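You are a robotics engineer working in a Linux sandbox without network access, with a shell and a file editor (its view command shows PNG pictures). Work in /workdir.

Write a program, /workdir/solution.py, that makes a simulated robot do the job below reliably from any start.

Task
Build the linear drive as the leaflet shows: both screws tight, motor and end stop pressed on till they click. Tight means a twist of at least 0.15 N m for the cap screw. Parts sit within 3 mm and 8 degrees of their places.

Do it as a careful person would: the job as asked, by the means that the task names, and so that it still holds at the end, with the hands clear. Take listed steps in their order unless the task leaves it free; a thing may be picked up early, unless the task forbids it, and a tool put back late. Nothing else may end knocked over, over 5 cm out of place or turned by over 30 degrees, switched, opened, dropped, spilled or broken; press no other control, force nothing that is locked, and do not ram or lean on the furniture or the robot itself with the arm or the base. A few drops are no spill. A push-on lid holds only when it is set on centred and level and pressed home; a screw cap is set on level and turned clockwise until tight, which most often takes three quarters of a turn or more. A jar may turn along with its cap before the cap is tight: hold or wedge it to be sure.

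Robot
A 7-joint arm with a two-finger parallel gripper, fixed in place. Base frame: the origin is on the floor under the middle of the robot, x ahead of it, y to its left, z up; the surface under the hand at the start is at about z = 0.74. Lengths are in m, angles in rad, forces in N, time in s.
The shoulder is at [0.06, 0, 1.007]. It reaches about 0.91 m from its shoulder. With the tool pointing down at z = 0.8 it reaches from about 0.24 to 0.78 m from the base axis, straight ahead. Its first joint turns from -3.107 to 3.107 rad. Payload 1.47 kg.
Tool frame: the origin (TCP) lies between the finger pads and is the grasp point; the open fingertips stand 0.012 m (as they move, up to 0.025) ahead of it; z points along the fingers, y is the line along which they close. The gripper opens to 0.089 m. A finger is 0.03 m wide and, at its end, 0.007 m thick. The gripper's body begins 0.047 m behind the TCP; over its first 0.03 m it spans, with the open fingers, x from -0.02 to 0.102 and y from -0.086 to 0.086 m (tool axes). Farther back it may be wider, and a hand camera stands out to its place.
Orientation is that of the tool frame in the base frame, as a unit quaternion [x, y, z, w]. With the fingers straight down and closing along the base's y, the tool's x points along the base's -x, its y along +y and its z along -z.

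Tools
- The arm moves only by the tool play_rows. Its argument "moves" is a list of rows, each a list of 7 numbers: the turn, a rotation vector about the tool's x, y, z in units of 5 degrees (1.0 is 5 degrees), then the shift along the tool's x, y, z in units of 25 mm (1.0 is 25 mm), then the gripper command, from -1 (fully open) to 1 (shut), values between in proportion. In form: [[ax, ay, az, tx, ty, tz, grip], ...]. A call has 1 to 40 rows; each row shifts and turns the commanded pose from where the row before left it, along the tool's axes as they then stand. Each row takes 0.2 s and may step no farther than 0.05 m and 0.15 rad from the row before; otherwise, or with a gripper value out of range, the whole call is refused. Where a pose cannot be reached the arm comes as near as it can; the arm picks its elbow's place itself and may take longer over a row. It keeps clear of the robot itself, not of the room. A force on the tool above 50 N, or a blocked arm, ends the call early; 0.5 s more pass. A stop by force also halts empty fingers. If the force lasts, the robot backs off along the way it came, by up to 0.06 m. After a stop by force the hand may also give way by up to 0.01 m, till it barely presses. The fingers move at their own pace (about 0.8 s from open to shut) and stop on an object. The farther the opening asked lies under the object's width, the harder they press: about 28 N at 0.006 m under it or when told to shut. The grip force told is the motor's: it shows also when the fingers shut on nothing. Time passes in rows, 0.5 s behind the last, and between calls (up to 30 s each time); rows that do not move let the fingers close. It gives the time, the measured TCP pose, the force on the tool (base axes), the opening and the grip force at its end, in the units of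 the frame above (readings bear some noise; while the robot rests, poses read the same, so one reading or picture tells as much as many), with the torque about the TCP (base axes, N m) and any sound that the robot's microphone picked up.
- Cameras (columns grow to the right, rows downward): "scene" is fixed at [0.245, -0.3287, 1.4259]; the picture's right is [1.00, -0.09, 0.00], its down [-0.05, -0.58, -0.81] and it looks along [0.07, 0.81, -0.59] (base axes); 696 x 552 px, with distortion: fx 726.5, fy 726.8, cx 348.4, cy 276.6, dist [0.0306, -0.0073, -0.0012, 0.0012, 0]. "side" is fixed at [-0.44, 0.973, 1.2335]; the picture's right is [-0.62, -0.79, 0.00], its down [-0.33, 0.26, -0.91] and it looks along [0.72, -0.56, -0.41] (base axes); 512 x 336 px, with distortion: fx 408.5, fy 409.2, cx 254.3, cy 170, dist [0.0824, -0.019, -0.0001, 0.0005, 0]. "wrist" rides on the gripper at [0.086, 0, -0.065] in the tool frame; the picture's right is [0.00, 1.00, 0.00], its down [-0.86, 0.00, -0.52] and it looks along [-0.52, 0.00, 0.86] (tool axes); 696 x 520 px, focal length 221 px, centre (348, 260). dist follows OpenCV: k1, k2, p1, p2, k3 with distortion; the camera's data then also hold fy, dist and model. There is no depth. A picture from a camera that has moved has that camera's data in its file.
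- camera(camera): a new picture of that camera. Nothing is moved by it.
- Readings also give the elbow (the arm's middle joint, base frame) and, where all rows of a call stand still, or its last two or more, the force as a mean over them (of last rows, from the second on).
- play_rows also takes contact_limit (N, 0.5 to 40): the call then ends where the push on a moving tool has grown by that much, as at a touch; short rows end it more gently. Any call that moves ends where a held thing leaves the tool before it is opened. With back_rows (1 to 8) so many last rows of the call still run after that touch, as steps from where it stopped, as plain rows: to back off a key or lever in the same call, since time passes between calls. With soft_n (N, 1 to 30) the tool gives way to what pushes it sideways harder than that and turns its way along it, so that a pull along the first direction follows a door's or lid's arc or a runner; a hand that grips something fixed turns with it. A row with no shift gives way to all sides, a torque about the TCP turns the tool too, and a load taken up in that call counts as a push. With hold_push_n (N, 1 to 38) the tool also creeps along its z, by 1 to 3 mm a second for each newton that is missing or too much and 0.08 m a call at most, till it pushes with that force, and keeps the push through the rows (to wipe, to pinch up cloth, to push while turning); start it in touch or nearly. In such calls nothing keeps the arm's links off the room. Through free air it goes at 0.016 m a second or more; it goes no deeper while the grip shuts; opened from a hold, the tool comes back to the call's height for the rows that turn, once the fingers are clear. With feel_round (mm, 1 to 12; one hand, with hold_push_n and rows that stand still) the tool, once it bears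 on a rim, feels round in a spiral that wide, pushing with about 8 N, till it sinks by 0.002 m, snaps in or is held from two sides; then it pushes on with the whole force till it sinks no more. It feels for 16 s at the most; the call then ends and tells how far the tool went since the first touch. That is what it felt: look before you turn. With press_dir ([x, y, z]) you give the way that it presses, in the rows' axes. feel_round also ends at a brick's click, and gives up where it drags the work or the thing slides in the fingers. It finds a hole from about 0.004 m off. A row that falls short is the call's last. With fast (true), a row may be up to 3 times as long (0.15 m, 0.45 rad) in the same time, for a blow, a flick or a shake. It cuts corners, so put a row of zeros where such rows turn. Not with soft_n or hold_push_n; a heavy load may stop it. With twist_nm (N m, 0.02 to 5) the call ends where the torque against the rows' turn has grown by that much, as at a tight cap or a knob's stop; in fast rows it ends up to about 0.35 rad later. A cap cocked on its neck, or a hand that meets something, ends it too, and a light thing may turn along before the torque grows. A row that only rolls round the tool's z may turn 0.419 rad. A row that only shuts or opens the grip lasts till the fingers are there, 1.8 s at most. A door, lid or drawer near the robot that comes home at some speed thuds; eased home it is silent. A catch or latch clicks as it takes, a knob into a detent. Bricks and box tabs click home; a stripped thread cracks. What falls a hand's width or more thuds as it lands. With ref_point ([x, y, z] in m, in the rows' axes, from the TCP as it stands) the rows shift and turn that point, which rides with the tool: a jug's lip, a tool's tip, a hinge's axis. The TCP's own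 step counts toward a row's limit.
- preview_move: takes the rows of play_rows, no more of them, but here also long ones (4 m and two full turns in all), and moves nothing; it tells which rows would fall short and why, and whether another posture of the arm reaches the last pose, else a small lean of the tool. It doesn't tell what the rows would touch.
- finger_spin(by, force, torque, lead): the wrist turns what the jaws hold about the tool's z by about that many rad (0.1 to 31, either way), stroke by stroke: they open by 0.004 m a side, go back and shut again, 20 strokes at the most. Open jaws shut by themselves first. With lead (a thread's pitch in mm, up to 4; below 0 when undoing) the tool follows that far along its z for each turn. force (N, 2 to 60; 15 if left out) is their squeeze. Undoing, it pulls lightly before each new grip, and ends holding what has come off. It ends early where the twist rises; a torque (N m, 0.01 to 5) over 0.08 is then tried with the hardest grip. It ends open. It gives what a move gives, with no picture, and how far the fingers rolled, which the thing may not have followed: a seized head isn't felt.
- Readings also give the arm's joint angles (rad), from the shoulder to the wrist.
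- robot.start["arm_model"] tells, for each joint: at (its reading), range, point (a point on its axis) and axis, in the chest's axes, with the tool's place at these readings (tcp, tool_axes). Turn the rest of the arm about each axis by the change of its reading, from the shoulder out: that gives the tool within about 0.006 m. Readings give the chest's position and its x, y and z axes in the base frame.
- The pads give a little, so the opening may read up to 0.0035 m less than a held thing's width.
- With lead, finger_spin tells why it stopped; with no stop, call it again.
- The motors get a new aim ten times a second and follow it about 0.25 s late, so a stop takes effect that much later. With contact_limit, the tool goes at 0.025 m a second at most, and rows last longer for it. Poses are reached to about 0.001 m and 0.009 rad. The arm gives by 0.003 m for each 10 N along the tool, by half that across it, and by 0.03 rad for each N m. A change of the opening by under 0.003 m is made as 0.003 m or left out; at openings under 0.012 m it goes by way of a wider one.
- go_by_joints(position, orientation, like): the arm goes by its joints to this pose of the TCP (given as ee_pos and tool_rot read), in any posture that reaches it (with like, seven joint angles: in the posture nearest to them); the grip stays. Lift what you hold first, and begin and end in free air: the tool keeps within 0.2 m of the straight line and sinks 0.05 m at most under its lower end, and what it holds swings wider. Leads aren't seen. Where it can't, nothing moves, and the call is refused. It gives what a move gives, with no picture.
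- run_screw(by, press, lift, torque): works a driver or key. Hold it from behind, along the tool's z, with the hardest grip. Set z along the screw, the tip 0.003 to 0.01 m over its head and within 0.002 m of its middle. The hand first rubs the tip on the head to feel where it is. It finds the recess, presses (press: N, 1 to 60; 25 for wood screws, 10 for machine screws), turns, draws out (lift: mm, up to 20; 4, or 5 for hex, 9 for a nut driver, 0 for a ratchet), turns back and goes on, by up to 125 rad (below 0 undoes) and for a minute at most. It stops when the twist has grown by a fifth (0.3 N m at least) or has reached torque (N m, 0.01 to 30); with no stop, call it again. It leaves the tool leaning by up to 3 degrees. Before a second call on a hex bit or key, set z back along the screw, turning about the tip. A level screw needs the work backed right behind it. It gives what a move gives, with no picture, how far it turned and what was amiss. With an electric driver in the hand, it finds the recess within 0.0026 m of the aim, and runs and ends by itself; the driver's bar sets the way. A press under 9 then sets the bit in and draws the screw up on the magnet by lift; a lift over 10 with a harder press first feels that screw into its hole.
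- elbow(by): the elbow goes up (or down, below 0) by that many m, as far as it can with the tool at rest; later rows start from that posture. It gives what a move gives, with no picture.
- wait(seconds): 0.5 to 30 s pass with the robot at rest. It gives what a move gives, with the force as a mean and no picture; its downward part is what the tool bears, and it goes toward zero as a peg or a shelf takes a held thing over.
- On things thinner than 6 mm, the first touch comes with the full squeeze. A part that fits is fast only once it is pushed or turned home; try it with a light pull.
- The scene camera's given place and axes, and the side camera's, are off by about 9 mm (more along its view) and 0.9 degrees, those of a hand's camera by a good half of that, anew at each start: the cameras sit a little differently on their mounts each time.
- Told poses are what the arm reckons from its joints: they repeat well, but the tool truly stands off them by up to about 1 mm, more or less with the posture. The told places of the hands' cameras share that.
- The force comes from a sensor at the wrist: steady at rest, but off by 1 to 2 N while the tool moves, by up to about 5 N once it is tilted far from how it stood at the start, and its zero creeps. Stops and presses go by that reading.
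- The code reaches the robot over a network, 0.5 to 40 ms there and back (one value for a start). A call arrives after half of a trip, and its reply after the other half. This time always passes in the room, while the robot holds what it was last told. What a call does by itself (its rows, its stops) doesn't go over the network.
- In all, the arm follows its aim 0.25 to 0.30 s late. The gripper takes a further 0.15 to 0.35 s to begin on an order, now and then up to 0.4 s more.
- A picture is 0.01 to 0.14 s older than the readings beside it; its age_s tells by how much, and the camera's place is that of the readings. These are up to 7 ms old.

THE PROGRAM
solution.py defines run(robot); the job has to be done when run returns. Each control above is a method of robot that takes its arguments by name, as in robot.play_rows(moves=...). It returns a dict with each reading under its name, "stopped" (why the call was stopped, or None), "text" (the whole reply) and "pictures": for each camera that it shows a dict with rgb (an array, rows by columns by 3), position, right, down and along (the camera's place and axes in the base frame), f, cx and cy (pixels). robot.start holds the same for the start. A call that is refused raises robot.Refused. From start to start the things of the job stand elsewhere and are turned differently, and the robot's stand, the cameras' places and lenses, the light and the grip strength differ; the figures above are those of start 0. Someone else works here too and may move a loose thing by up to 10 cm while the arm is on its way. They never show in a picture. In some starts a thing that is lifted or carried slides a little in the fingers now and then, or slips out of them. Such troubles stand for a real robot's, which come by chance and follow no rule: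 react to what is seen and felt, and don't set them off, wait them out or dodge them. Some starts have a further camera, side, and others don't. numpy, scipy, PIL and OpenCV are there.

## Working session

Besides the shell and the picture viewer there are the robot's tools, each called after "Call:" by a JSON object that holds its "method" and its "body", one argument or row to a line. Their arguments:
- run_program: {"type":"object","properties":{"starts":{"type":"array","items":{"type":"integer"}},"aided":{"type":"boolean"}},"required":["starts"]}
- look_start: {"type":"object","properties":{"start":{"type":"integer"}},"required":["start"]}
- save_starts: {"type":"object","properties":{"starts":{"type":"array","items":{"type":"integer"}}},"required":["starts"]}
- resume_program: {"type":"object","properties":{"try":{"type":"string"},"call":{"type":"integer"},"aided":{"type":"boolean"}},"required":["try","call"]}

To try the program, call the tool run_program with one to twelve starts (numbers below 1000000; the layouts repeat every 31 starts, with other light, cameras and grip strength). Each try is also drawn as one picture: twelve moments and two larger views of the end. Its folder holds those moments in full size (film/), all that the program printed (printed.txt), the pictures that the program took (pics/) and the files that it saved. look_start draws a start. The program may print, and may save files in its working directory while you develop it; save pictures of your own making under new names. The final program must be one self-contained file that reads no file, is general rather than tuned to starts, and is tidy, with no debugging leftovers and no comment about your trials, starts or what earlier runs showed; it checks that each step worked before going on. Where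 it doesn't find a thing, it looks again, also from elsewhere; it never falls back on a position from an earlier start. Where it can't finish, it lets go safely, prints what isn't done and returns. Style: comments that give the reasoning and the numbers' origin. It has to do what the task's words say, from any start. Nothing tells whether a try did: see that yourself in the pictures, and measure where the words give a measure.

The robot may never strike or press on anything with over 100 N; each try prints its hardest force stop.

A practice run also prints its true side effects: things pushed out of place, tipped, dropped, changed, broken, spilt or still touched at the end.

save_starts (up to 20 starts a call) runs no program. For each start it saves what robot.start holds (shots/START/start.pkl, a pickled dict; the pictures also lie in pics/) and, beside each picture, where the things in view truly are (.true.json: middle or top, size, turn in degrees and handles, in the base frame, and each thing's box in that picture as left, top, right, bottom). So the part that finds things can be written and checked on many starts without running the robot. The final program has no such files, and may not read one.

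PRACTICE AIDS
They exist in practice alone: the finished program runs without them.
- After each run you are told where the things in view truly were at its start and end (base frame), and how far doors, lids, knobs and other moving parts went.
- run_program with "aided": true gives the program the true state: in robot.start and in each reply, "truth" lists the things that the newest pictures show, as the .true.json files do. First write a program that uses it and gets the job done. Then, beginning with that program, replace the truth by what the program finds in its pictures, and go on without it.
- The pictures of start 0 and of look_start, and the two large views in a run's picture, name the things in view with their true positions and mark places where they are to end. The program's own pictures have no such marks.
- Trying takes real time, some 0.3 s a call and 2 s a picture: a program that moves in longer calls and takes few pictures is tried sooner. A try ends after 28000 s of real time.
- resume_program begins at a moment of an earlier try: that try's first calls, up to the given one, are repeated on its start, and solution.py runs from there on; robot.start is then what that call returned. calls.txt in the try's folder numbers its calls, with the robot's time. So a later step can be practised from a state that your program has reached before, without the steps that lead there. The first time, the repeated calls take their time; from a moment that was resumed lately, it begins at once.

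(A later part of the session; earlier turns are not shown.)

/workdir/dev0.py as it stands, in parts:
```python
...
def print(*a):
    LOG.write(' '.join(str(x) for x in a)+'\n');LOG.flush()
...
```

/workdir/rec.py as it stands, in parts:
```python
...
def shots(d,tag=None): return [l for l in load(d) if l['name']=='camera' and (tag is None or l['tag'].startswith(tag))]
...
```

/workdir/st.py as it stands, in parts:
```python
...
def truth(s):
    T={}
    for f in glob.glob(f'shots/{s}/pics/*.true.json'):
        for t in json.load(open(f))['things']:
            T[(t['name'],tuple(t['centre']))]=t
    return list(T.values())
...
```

```bash
cd /workdir && ls && cat src/a_base.py src/b_arm.py && cat build.py dev.py rec.py x1.py
```

```text
__pycache__
build.py
cal0.npy
cal3.npy
cal6.npy
dev.py
dev0.py
g1.py
g2.py
g3.py
g4.py
geo.pkl
geo.py
lm.py
mont.py
pics
rec.py
runs
shots
sol.py
solution.py
src
st.py
start0
v
x1.py
import cv2
import numpy as np
from scipy.optimize import least_squares
from scipy.spatial.transform import Rotation

MM = 1e-3
DEG = np.pi / 180
TABLE = 0.74                        # height of the bench top, from the task
UP = np.array([0.0, 0.0, 1.0])


class Trouble(Exception):
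    """A step went wrong in a way that a fresh look and another try may mend."""


# ---------------------------------------------------------------- poses (4 x 4 matrices, also in stacks)

def wrap(angle, period=2 * np.pi):
    return (angle + period / 2) % period - period / 2


def heading(angle):
    return np.stack([np.cos(angle), np.sin(angle), np.zeros_like(angle, dtype=float)], -1)


def pose(place=(0, 0, 0), turn=(0, 0, 0)):
    """The pose with this origin and this rotation vector."""
    place, turn = np.broadcast_arrays(np.asarray(place, float), np.asarray(turn, float))
    out = np.zeros(place.shape[:-1] + (4, 4))
    out[..., :3, :3] = Rotation.from_rotvec(turn.reshape(-1, 3).copy()).as_matrix().reshape(out[..., :3, :3].shape)
    out[..., :3, 3] = place
    out[..., 3, 3] = 1
    return out


def upright(place, yaw=0.0):
    return pose(place, np.multiply.outer(yaw, UP))


def tool_pose(place, yaw, lean=0.0):
    """Fingers down with the camera side toward yaw; a lean over 0 lifts the camera side."""
    return upright(place, yaw) @ np.diag([1.0, -1, -1, 1]) @ pose(turn=np.multiply.outer(lean, [0, 1, 0]))


def shifted(frame, by):
    return pose(by) @ frame


def apply(frame, points):
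    return np.asarray(points, float) @ np.swapaxes(frame[..., :3, :3], -1, -2) + (
        frame[..., None, :3, 3] if frame.ndim > 2 else frame[:3, 3])


def yaw_of(frame):
    """Read from the y axis, which stays level when the tool leans."""
    sign = np.sign(np.cross(frame[..., :3, 0], frame[..., :3, 1])[..., 2] + 1e-9)
    return np.arctan2(-sign * frame[..., 0, 1], sign * frame[..., 1, 1])


def turn_of(matrix):
    return Rotation.from_matrix(matrix[..., :3, :3]).as_rotvec()


inv, norm = np.linalg.inv, np.linalg.norm


# ---------------------------------------------------------------- the arm

OPEN = 0.0887                       # widest opening, as the gripper reads it


def fingertip(opening):
    """How far the tips stand ahead of the TCP: the fingers swing on 55 mm links (12 mm open, 25 mm at most)."""
    return np.sqrt(0.055 ** 2 - (opening / 2 - 0.0089) ** 2) - 0.030


class Arm:
    """Moves in the base frame. Rows are steps from the commanded pose, so that pose is kept here."""

    def __init__(self, robot):
        self.robot = robot
        model = robot.start["arm_model"]
        chest = np.array(robot.start["chest position"])
        self.zero, self.limits = np.array(model["at"]), np.array(model["range"])
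        self.pivots = np.array(model["point"]) + chest
        self.axes = np.array(model["axis"]) / norm(model["axis"], axis=1)[:, None]
        self.home = pose(chest + model["tcp"], turn_of(np.array(model["tool_axes"]).T))
        self.opening = OPEN
        self.heard = ""
        self.note(robot.start)
        self.aim = self.pose

    def note(self, reply):
        self.reply = reply
        self.pose = pose(reply["ee_pos"], Rotation.from_quat(reply["tool_rot"]).as_rotvec())
        self.joints = np.array(reply["joint angles"])
        self.force = np.array(reply.get("mean force", reply["ft_force"]))
        self.width = reply["gripper_width"]
        self.heard += str(reply.get("heard") or "") + " "
        return reply["stopped"]

    def bearing(self, place):
        """The direction from the shoulder to a place."""
        away = place - self.pivots[0]
        return np.arctan2(away[..., 1], away[..., 0])

    def chain(self, joints):
        """Tool poses, joint places and joint axes for a stack of joint angles."""
        frame = np.tile(np.eye(4), (len(joints), 1, 1))
        pivots, axes = [], []
        for pivot, axis, angle in zip(self.pivots, self.axes, (joints - self.zero).T):
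            pivots.append(frame[:, :3, :3] @ pivot + frame[:, :3, 3])
            axes.append(frame[:, :3, :3] @ axis)
            frame = frame @ pose(pivot, np.outer(angle, axis)) @ pose(-pivot)
        return frame @ self.home, np.stack(pivots, 1), np.stack(axes, 1)

    def solve(self, targets, seed=None):
        """Joint angles for a stack of tool poses, and what each posture costs (infinite: out of reach).

        The spare joint keeps the elbow on top, and swings it only to keep the wrist's joints off their stops.
        """
        count = len(targets)
        if seed is None:                            # the wrist may be straight or rolled either way
            rolls = np.repeat([0.0, -1.5, 1.5], count)
            targets = np.tile(targets, (3, 1, 1))
            joints = np.tile([0, 0.3, 0, 1.7, 0, 0.8, 0], (3 * count, 1))
            joints[:, 0], joints[:, 4] = self.bearing(targets[:, :3, 3]), rolls
            joints[:, 6] = wrap(joints[:, 0] - yaw_of(targets) - rolls)
        else:
            joints = np.broadcast_to(seed, (count, 7)).copy()
        for _ in range(18):
            tool, pivots, axes = self.chain(joints)
            miss = np.c_[targets[:, :3, 3] - tool[:, :3, 3], turn_of(targets @ inv(tool)) * 0.3]
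            jacobian = np.concatenate([np.cross(axes, tool[:, None, :3, 3] - pivots), axes * 0.3], 2)
            over = joints - np.clip(joints, self.limits[:, 0] + 0.5, self.limits[:, 1] - 0.5)
            pull = 9 * over + joints * [0, 0, 1, 0, 0.03, 0, 0]
            stiff = 9 * (over != 0) + np.array([0.3, 0.3, 1, 0.3, 0.3, 0.3, 0.3])
            gram = jacobian @ np.swapaxes(jacobian, 1, 2) + 1e-5 * stiff[..., None] * np.eye(7)
            step = np.linalg.solve(gram, jacobian @ miss[..., None] - 1e-5 * pull[..., None])[..., 0]
            joints += step * np.minimum(1, 0.5 / abs(step).max(1, keepdims=True, initial=1e-9))
        # The arm is stretched straight at 0.4 rad of joint 4; nearer than 0.3 rad to that it follows badly.
        good = (norm(miss, axis=1) < MM) & (abs(over).max(1) < 0.35) & (joints[:, 3] > 0.7) & (abs(joints[:, 2]) < 1)
        cost = np.where(good, (pull * joints).sum(1) / 3 + np.maximum(1.1 - joints[:, 3], 0), np.inf)
        best = np.argmin(cost.reshape(-1, count), 0) * count + np.arange(count)
        return joints[best], cost[best]

    def play(self, rows, **options):
        grip = float(np.clip(1 - 2 * self.opening / OPEN, -1, 1))
        return self.note(self.robot.play_rows(moves=[[*map(float, row), grip] for row in rows], **options))

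    def line(self, target, step=0.03, rest=1, **options):
        """Go straight to a pose in steps of that length; tells why it stopped short, if it did."""
        change = inv(self.aim) @ target
        shift, turn = change[:3, 3], turn_of(change)
        count = int(np.clip(np.ceil(max(norm(shift) / step, norm(turn) / 0.1)), 1, 40 - rest))
        rows = [np.r_[turn / count / (5 * DEG), pose(turn=-turn * i / count)[:3, :3] @ shift / count / 0.025]
                for i in range(count)]
        stopped = self.play(rows + [np.zeros(6)] * rest, **options)
        self.aim = target
        if stopped or "short" in self.reply["text"]:
            self.aim = self.pose
        return stopped

    def jump(self, target, joints):
        """Go by the joints, which also puts the elbow back where solve wants it."""
        quaternion = Rotation.from_matrix(target[:3, :3]).as_quat()
        stopped = self.note(self.robot.go_by_joints(position=target[:3, 3].tolist(),
                                                    orientation=quaternion.tolist(), like=joints.tolist()))
        self.aim = self.pose if stopped else target
        return stopped

    def grip(self, opening):
        self.opening = min(max(opening, 0.0), OPEN)
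        return self.play([np.zeros(6)] * 2)
import sys,glob
src=''.join(open(f).read() for f in sorted(glob.glob('/workdir/src/*.py')))
open('/workdir/sol.py','w').write(src)
extra=''.join(open('/workdir/'+f).read() for f in sys.argv[1:])
open('/workdir/solution.py','w').write(src+('\n\n'+extra if extra else ''))
# ---- dev wrapper (appended by build.py)
import os as _os, pickle as _pk, time as _tm, builtins as _bi
_LOG = open('log.txt', 'w') if 'runs' in _os.getcwd() else None
np.set_printoptions(precision=4, suppress=True, linewidth=200)
def log(*a):
    _bi.print(*a, file=_LOG, flush=True)
class Rec:
    def __init__(s, r):
        s.r = r; s.start = r.start; s.Refused = r.Refused; s.n = 0; s.last = r.start; s.f = open('rec.pkl', 'wb'); s.tag = ''; s.truth = {}
        _pk.dump(dict(n=0, name='start', kw={}, out={k: v for k, v in r.start.items() if k != 'pictures'}), s.f)
    def __getattr__(s, name):
        def call(**kw):
            t = _tm.time(); out = getattr(s.r, name)(**kw); s.n += 1
            o = {k: v for k, v in out.items() if k != 'pictures'}
            o['pictures'] = {c: {k: v for k, v in p.items() if k != 'rgb'} for c, p in (out.get('pictures') or {}).items()}
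            if name == 'camera': s.seen = out.get('truth')
            else: s.last = o; o.pop('truth', None)
            _pk.dump(dict(n=s.n, name=name, kw=kw, out=o, real=_tm.time() - t, tag=s.tag, last=s.last), s.f); s.f.flush()
            return out
        return call
import pickle,cv2,numpy as np,glob,os
np.set_printoptions(precision=4,suppress=True,linewidth=200)
def load(d):
    L=[];f=open(f'/workdir/runs/{d}/rec.pkl','rb')
    try:
        while 1: L.append(pickle.load(f))
    except (EOFError,pickle.UnpicklingError): pass
    files=sorted(glob.glob(f'/workdir/runs/{d}/pics/*.png'),key=lambda f:int(os.path.basename(f).split('_')[0]));files=[f for f in files if int(os.path.basename(f).split('_')[0])>0]
    cams=[l for l in L if l['name']=='camera']
    for l,f in zip(cams[::-1],files[::-1]): l['file']=f
    return L
def shots(d,tag=None): return [l for l in load(d) if l['name']=='camera' and (tag is None or l['tag'].startswith(tag))]
def pic(l):
    p=dict(next(iter(l['out']['pictures'].values())));p['rgb']=cv2.imread(l['file'])[...,::-1].copy();return p
def run(robot):
    r=Rec(robot);a=Arm(r)
    T={t['name']:t for t in robot.start['truth']}
    sp=T['short threaded spindle'];H=upright([*sp['centre'][:2],0],np.radians(sp['yaw']))@pose([-.16,-.06,0])
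    def view(x,y,z,turn,lean,tag):
        c=apply(H,[x,y,0])
        for k in range(12):
            b=a.bearing(c);t=tool_pose([0,0,z],b+turn*DEG,lean*DEG);t=shifted(t,(c-apply(t,[.086,0,-.065]))*[1,1,0])
            q,ok=a.solve(t[None])
            if np.isfinite(ok[0]): break
            c=c-.02*heading(b)
        t0=a.reply['time_s'];w=_tm.time();s=a.jump(t,q[0]);t1=a.reply['time_s'];p1=a.pose
        a.play([np.zeros(6)])
        log(k,s,round(t1-t0,1),round(_tm.time()-w,1),q[0],a.joints-q[0],(a.pose-t)[:3,3]*1e3,(a.pose-p1)[:3,3]*1e3,turn_of(inv(t)@a.pose))
        r.tag=tag;r.camera(camera='wrist')
    a.grip(0)
    for v in [(-.3,-.15,1.0,70,15),(-.3,.08,1.0,0,25),(-.1,.1,1.0,20,25),(-.1,-.15,1.0,110,0),(0,-.02,1.0,0,25),(.1,-.15,1.0,-110,0),(.1,.1,1.0,-20,25),(.3,.08,1.0,0,25),(.3,-.15,1.0,-70,15),(0,-.2,1.0,0,30)]: view(*v,'survey')
    a.grip(OPEN)
    for v in [(0,-.1,.99,150,-10),(0,0,.99,0,10)]: view(*v,'open')
```

View /workdir/start0/pics/000_scene.png

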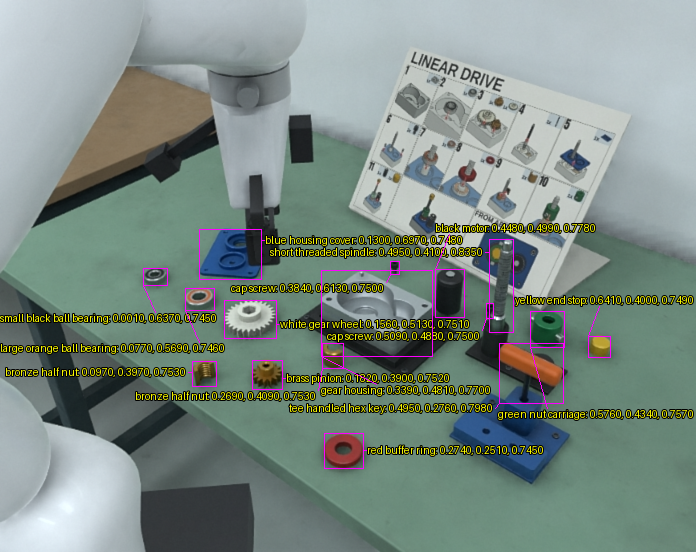

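```bash
cd /workdir && cat geo.py g2.py st.py mont.py; ls runs; ls runs/021_start0 runs/021_start0/pics; python -c "
import st,json
for t in st.truth(0): print(t)
" | head -30
```

```text
import pickle,numpy as np,cv2
from scipy.spatial.transform import Rotation as Rot
from scipy.optimize import least_squares
from scipy.ndimage import map_coordinates
np.set_printoptions(precision=3,suppress=True,linewidth=200)
L=pickle.load(open('/workdir/geo.pkl','rb'))
def cam(p,cal=np.zeros(6)):
    R=np.c_[p['right'],p['down'],p['along']];U,_,V=np.linalg.svd(R);R=U@V
    return np.array(p['position'])+R@cal[:3],R@Rot.from_rotvec(cal[3:]).as_matrix()
def proj(p,X,cal=np.zeros(6)):
    o,R=cam(p,cal);c=(X-o)@R
    x=c[...,:2]/c[...,2:]
    if 'dist' in p:
        k1,k2,p1,p2,_=p['dist'];r2=(x**2).sum(-1,keepdims=True);x=x*(1+k1*r2+k2*r2*r2)
    return x*p['f']+[p['cx'],p['cy']]
def rect(p,c,yaw,z,half=(.08,.06),s=6000,cal=np.zeros(6),grid=.01):
    xs=np.arange(-half[0],half[0],1/s);ys=np.arange(half[1],-half[1],-1/s)
    X,Y=np.meshgrid(xs,ys);C,S=np.cos(yaw),np.sin(yaw)
    uv=proj(p,np.stack([c[0]+C*X-S*Y,c[1]+S*X+C*Y,X*0+z],-1),cal).astype(np.float32)
    im=cv2.remap(p['rgb'][...,::-1].copy(),uv[...,0],uv[...,1],cv2.INTER_CUBIC)
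    if grid:
        for x in np.arange(-int(half[0]/grid),int(half[0]/grid)+1)*grid:
            for y in np.arange(-int(half[1]/grid),int(half[1]/grid)+1)*grid:
                cv2.drawMarker(im,(round((x+half[0])*s),round((half[1]-y)*s)),(0,0,255),cv2.MARKER_CROSS,14 if abs(x)+abs(y)<1e-6 else 5)
    return im
def circle(c,r,z,n=48,a0=0,a1=2*np.pi):
    a=a0+(a1-a0)*(np.arange(n)+.5)/n
    return np.c_[c[0]+r*np.cos(a),c[1]+r*np.sin(a),np.full(n,z),np.cos(a),np.sin(a),np.zeros(n)]
def line(p,q,z,n=16):
    p,q=np.array(p,float),np.array(q,float);f=(np.arange(n)[:,None]+.5)/n;d=(q-p)/np.linalg.norm(q-p)
    return np.c_[p+(q-p)*f,np.full(n,z),np.tile([d[1],-d[0],0],(n,1))]
def place(M,x,y,z,yaw):
    R=Rot.from_rotvec([0,0,yaw]).as_matrix();return np.c_[M[:,:3]@R.T+[x,y,z],M[:,3:]@R.T]
def measure(p,M,cal,reach):
    if 'img' not in p: p['img']=cv2.GaussianBlur(p['rgb'].astype(np.float32),(0,0),.6)
    uv=proj(p,M[:,:3],cal);t=proj(p,M[:,:3]+1e-4*np.cross([0,0,1],M[:,3:]),cal)-uv;t/=np.linalg.norm(t,axis=1)[:,None];n=np.c_[-t[:,1],t[:,0]]
    s=np.arange(-reach-1,reach+1.01,.25);pr=0
    for k in (-1,0,1):
        q=(uv[:,None]+s[None,:,None]*n[:,None]+k*t[:,None]).astype(np.float32)
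        pr=pr+cv2.remap(p['img'],q[...,0],q[...,1],cv2.INTER_CUBIC)/3
    g=np.linalg.norm(pr[:,4:]-pr[:,:-4],axis=2);s=s[2:-2]
    i=np.argmax((g*np.exp(-.5*(s/reach)**2))[:,1:-1],1)+1;r=np.arange(len(i))
    a,b,c=g[r,i-1],g[r,i],g[r,i+1];d=s[i]+.25*np.clip(.5*(a-c)/np.minimum(a-2*b+c,-1e-6),-2,2)
    ok=(uv[:,0]>5)&(uv[:,0]<690)&(uv[:,1]>5)&(uv[:,1]<460)&(b>6)
    return uv+d[:,None]*n,n,ok*np.minimum(b/25,1)
def fit(f,x0,pics,reaches=(6,4,2.5,2,1.5,1.5),prior=None):
    x=np.array(x0,float)
    for re in reaches:
        M,cal=f(x);obs=[measure(p,M,cal,re) for p in pics]
        def res(x):
            M,cal=f(x);r=[((proj(p,M[:,:3],cal)-q)*n).sum(1)*w for p,(q,n,w) in zip(pics,obs)]
            return np.concatenate(r+[(x-x0)/(prior if prior is not None else 1e3)])
        s=least_squares(res,x,loss='cauchy',f_scale=re/5,diff_step=None);x=s.x
    sd=np.sqrt(np.diag(np.linalg.inv(s.jac.T@s.jac)))*.3
    return x,sd,np.median(np.abs(s.fun[np.abs(s.fun)>0]))
from geo import *
def model(g):
    w,h,x1,r1,x2,r2,hx,hy,hr=g*1e-3
    return np.vstack([line((-.058,-h),(.058,-h),0,30),line((w,-.038),(w,.038),0,20),line((.058,h),(-.058,h),0,30),line((-w,.038),(-w,-.038),0,20),
      circle((x1,0),r1,0,60,.65,2*np.pi-.65),circle((x2,0),r2,0,40,-2.1,2.1),circle((hx,hy),hr,0,12),circle((-hx,-hy),hr,0,12)])
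def f(x): return place(model(x[10:]),x[0]*1e-3,x[1]*1e-3,x[2]*1e-3,x[3]*1e-3),x[4:10]*1e-3
M=np.array([[0,-.8557,-.5174],[1,0,0],[0,-.5174,.8557]])
for s,h in ((0,(339.4,480.8,-785.4)),(3,(410.1,410.1,-785.4)),(6,(530,0,-1570.8))):
    LL=pickle.load(open(f'runs/006_start{s}/log.pkl','rb'));pics=[l['pic'] for l in LL if l['tag']=='housing']
    print('cam-ee',np.mean([(cam(l['pic'])[0]-cam(l['pic'])[1]@M.T@[.0862,0,-.0644]-l['rd']['ee_pos'])*1000 for l in LL],0))
    x0=np.r_[h[0],h[1],787,h[2],np.zeros(6),68,48,-20,41.2,33,28.2,57.7,36.9,4.2]
    pr=np.r_[np.full(10,30),.001,.001,np.full(7,10)]
    x,sd,m=fit(f,x0,pics,(14,10,6,4,2.5,2,1.5,1.5),prior=pr);print(x,sd,m,sep='\n')
    np.save(f'cal{s}.npy',x[4:10]*1e-3)
    print(np.array([fit(lambda y:f(np.r_[y,x[4:]]),x[:4],[p],(2,1.5,1.5))[0]-x[:4] for p in pics]).T)
import cv2,numpy as np,json,pickle,glob
def truth(s):
    T={}
    for f in glob.glob(f'shots/{s}/pics/*.true.json'):
        for t in json.load(open(f))['things']:
            T[(t['name'],tuple(t['centre']))]=t
    return list(T.values())
def start(s): return pickle.load(open(f'shots/{s}/start.pkl','rb'))
import sys,cv2,numpy as np
def mont(files,out,cols=2,scale=1.0,rot=False,crop=None):
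    ims=[]
    for f in files:
        im=cv2.imread(f) if isinstance(f,str) else f
        if crop: im=im[crop[1]:crop[3],crop[0]:crop[2]]
        if rot: im=im[::-1,::-1].copy()
        im=cv2.resize(im,None,fx=scale,fy=scale,interpolation=cv2.INTER_CUBIC if scale>1 else cv2.INTER_AREA)
        if isinstance(f,str): cv2.putText(im,f.split('/')[-1][:-4],(5,15),0,.5,(0,0,255),1)
        ims.append(im)
    h=max(i.shape[0] for i in ims);w=max(i.shape[1] for i in ims)
    rows=-(-len(ims)//cols);o=np.zeros((rows*h,cols*w,3),np.uint8)
    for k,i in enumerate(ims): o[k//cols*h:k//cols*h+i.shape[0],k%cols*w:k%cols*w+i.shape[1]]=i
    cv2.imwrite(out,o)
if __name__=='__main__':
    mont(sys.argv[3:],'v/m.png',int(sys.argv[1]),float(sys.argv[2]))
003_start0
004_start0
005_start0
006_start0
006_start3
006_start6
007_start0
008_start0
009_start0
010_start0
011_start0
012_start0
013_start0
014_start0
015_start0
016_start0
017_start0
018_start0
019_start0
020_start0
021_start0
021_start11
021_start22
021_start30
021_start6
021_start7
runs/021_start0:
calls.txt
film
film.png
log.txt
pics
printed.txt
rec.pkl
solution.py

runs/021_start0/pics:
000_scene.json
000_scene.png
000_side.json
000_side.png
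000_wrist.json
000_wrist.png
004_wrist.json
004_wrist.png
008_wrist.json
008_wrist.png
011_wrist.json
011_wrist.png
015_wrist.json
015_wrist.png
018_wrist.json
018_wrist.png
022_wrist.json
022_wrist.png
025_wrist.json
025_wrist.png
029_wrist.json
029_wrist.png
032_wrist.json
032_wrist.png
036_wrist.json
036_wrist.png
041_wrist.json
041_wrist.png
045_wrist.json
045_wrist.png
{'name': 'small black ball bearing', 'centre': [0.001, 0.637, 0.745], 'size': [0.035, 0.035, 0.011], 'yaw': -68.0, 'tilt': 0, 'foot_top_z': [0.74, 0.751], 'box': [143, 268, 167, 285]}
{'name': 'white gear wheel', 'centre': [0.156, 0.513, 0.751], 'size': [0.075, 0.075, 0.023], 'yaw': -1.0, 'tilt': 0, 'foot_top_z': [0.74, 0.763], 'box': [224, 300, 276, 338]}
{'name': 'brass pinion', 'centre': [0.182, 0.39, 0.752], 'size': [0.04, 0.039, 0.024], 'yaw': -76.0, 'tilt': 0, 'foot_top_z': [0.74, 0.764], 'box': [252, 360, 282, 389]}
{'name': 'short threaded spindle', 'centre': [0.495, 0.41, 0.835], 'size': [0.02, 0.02, 0.18], 'yaw': -45.0, 'tilt': 0, 'foot_top_z': [0.745, 0.925], 'box': [489, 239, 513, 332]}
{'name': 'blue housing cover', 'centre': [0.13, 0.697, 0.748], 'size': [0.136, 0.096, 0.016], 'yaw': -103.0, 'tilt': 0, 'foot_top_z': [0.74, 0.756], 'box': [199, 229, 261, 279]}
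{'name': 'large orange ball bearing', 'centre': [0.077, 0.569, 0.746], 'size': [0.042, 0.042, 0.012], 'yaw': -134.0, 'tilt': 0, 'foot_top_z': [0.74, 0.752], 'box': [185, 288, 214, 310]}
{'name': 'red buffer ring', 'centre': [0.274, 0.251, 0.745], 'size': [0.046, 0.046, 0.01], 'yaw': 35.0, 'tilt': 0, 'foot_top_z': [0.74, 0.75], 'box': [324, 433, 363, 468]}
{'name': 'bronze half nut', 'centre': [0.097, 0.397, 0.753], 'size': [0.015, 0.03, 0.026], 'yaw': 125.0, 'tilt': 0, 'foot_top_z': [0.74, 0.766], 'box': [192, 361, 216, 386]}
{'name': 'bronze half nut', 'centre': [0.269, 0.409, 0.753], 'size': [0.015, 0.03, 0.026], 'yaw': -129.0, 'tilt': 0, 'foot_top_z': [0.74, 0.766], 'box': [322, 343, 343, 368]}
{'name': 'green nut carriage', 'centre': [0.576, 0.434, 0.757], 'size': [0.04, 0.056, 0.034], 'yaw': -151.0, 'tilt': 0, 'foot_top_z': [0.74, 0.774], 'box': [530, 311, 564, 347]}
{'name': 'cap screw', 'centre': [0.384, 0.613, 0.75], 'size': [0.013, 0.013, 0.021], 'yaw': 138.0, 'tilt': 0, 'foot_top_z': [0.74, 0.761], 'box': [390, 261, 399, 274]}
{'name': 'cap screw', 'centre': [0.509, 0.488, 0.75], 'size': [0.013, 0.013, 0.021], 'yaw': -147.0, 'tilt': 0, 'foot_top_z': [0.74, 0.761], 'box': [486, 303, 493, 318]}
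{'name': 'yellow end stop', 'centre': [0.641, 0.4, 0.749], 'size': [0.026, 0.026, 0.018], 'yaw': -142.0, 'tilt': 0, 'foot_top_z': [0.74, 0.758], 'box': [588, 336, 610, 357]}
{'name': 'black motor', 'centre': [0.448, 0.499, 0.778], 'size': [0.037, 0.037, 0.076], 'yaw': 179.0, 'tilt': 0, 'foot_top_z': [0.74, 0.816], 'box': [435, 269, 464, 317]}
{'name': 'gear housing', 'centre': [0.339, 0.481, 0.77], 'size': [0.136, 0.096, 0.05], 'yaw': -45.0, 'tilt': 0, 'foot_top_z': [0.745, 0.795], 'box': [321, 270, 432, 356]}
{'name': 'tee handled hex key', 'centre': [0.495, 0.276, 0.798], 'size': [0.076, 0.018, 0.108], 'yaw': -45.0, 'tilt': 0, 'foot_top_z': [0.744, 0.852], 'box': [499, 343, 563, 403]}
```

```bash
cd /workdir && python -c "
import rec,cv2,numpy as np
S=rec.shots('021_start0')
ims=[cv2.imread(l['file']) for l in S]
ims=[cv2.resize(i,(522,390)) for i in ims]
cv2.imwrite('v/m.png',np.vstack([np.hstack(ims[i:i+3]) for i in range(0,12,3)]))
print(S[0]['out'].keys(),S[0]['out']['pictures'])
"
```

```text
dict_keys(['stopped', 'text', 'taken', 'truth', 'pictures']) {'wrist': {'position': array([0.0214, 0.5875, 1.0843]), 'right': array([0.2772, 0.9608, 0.0027]), 'down': array([ 0.9233, -0.2671,  0.2763]), 'along': array([ 0.2661, -0.074 , -0.9611]), 'f': 220.8, 'cx': 348.0, 'cy': 260.0, 'age_s': 0.029}}
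```

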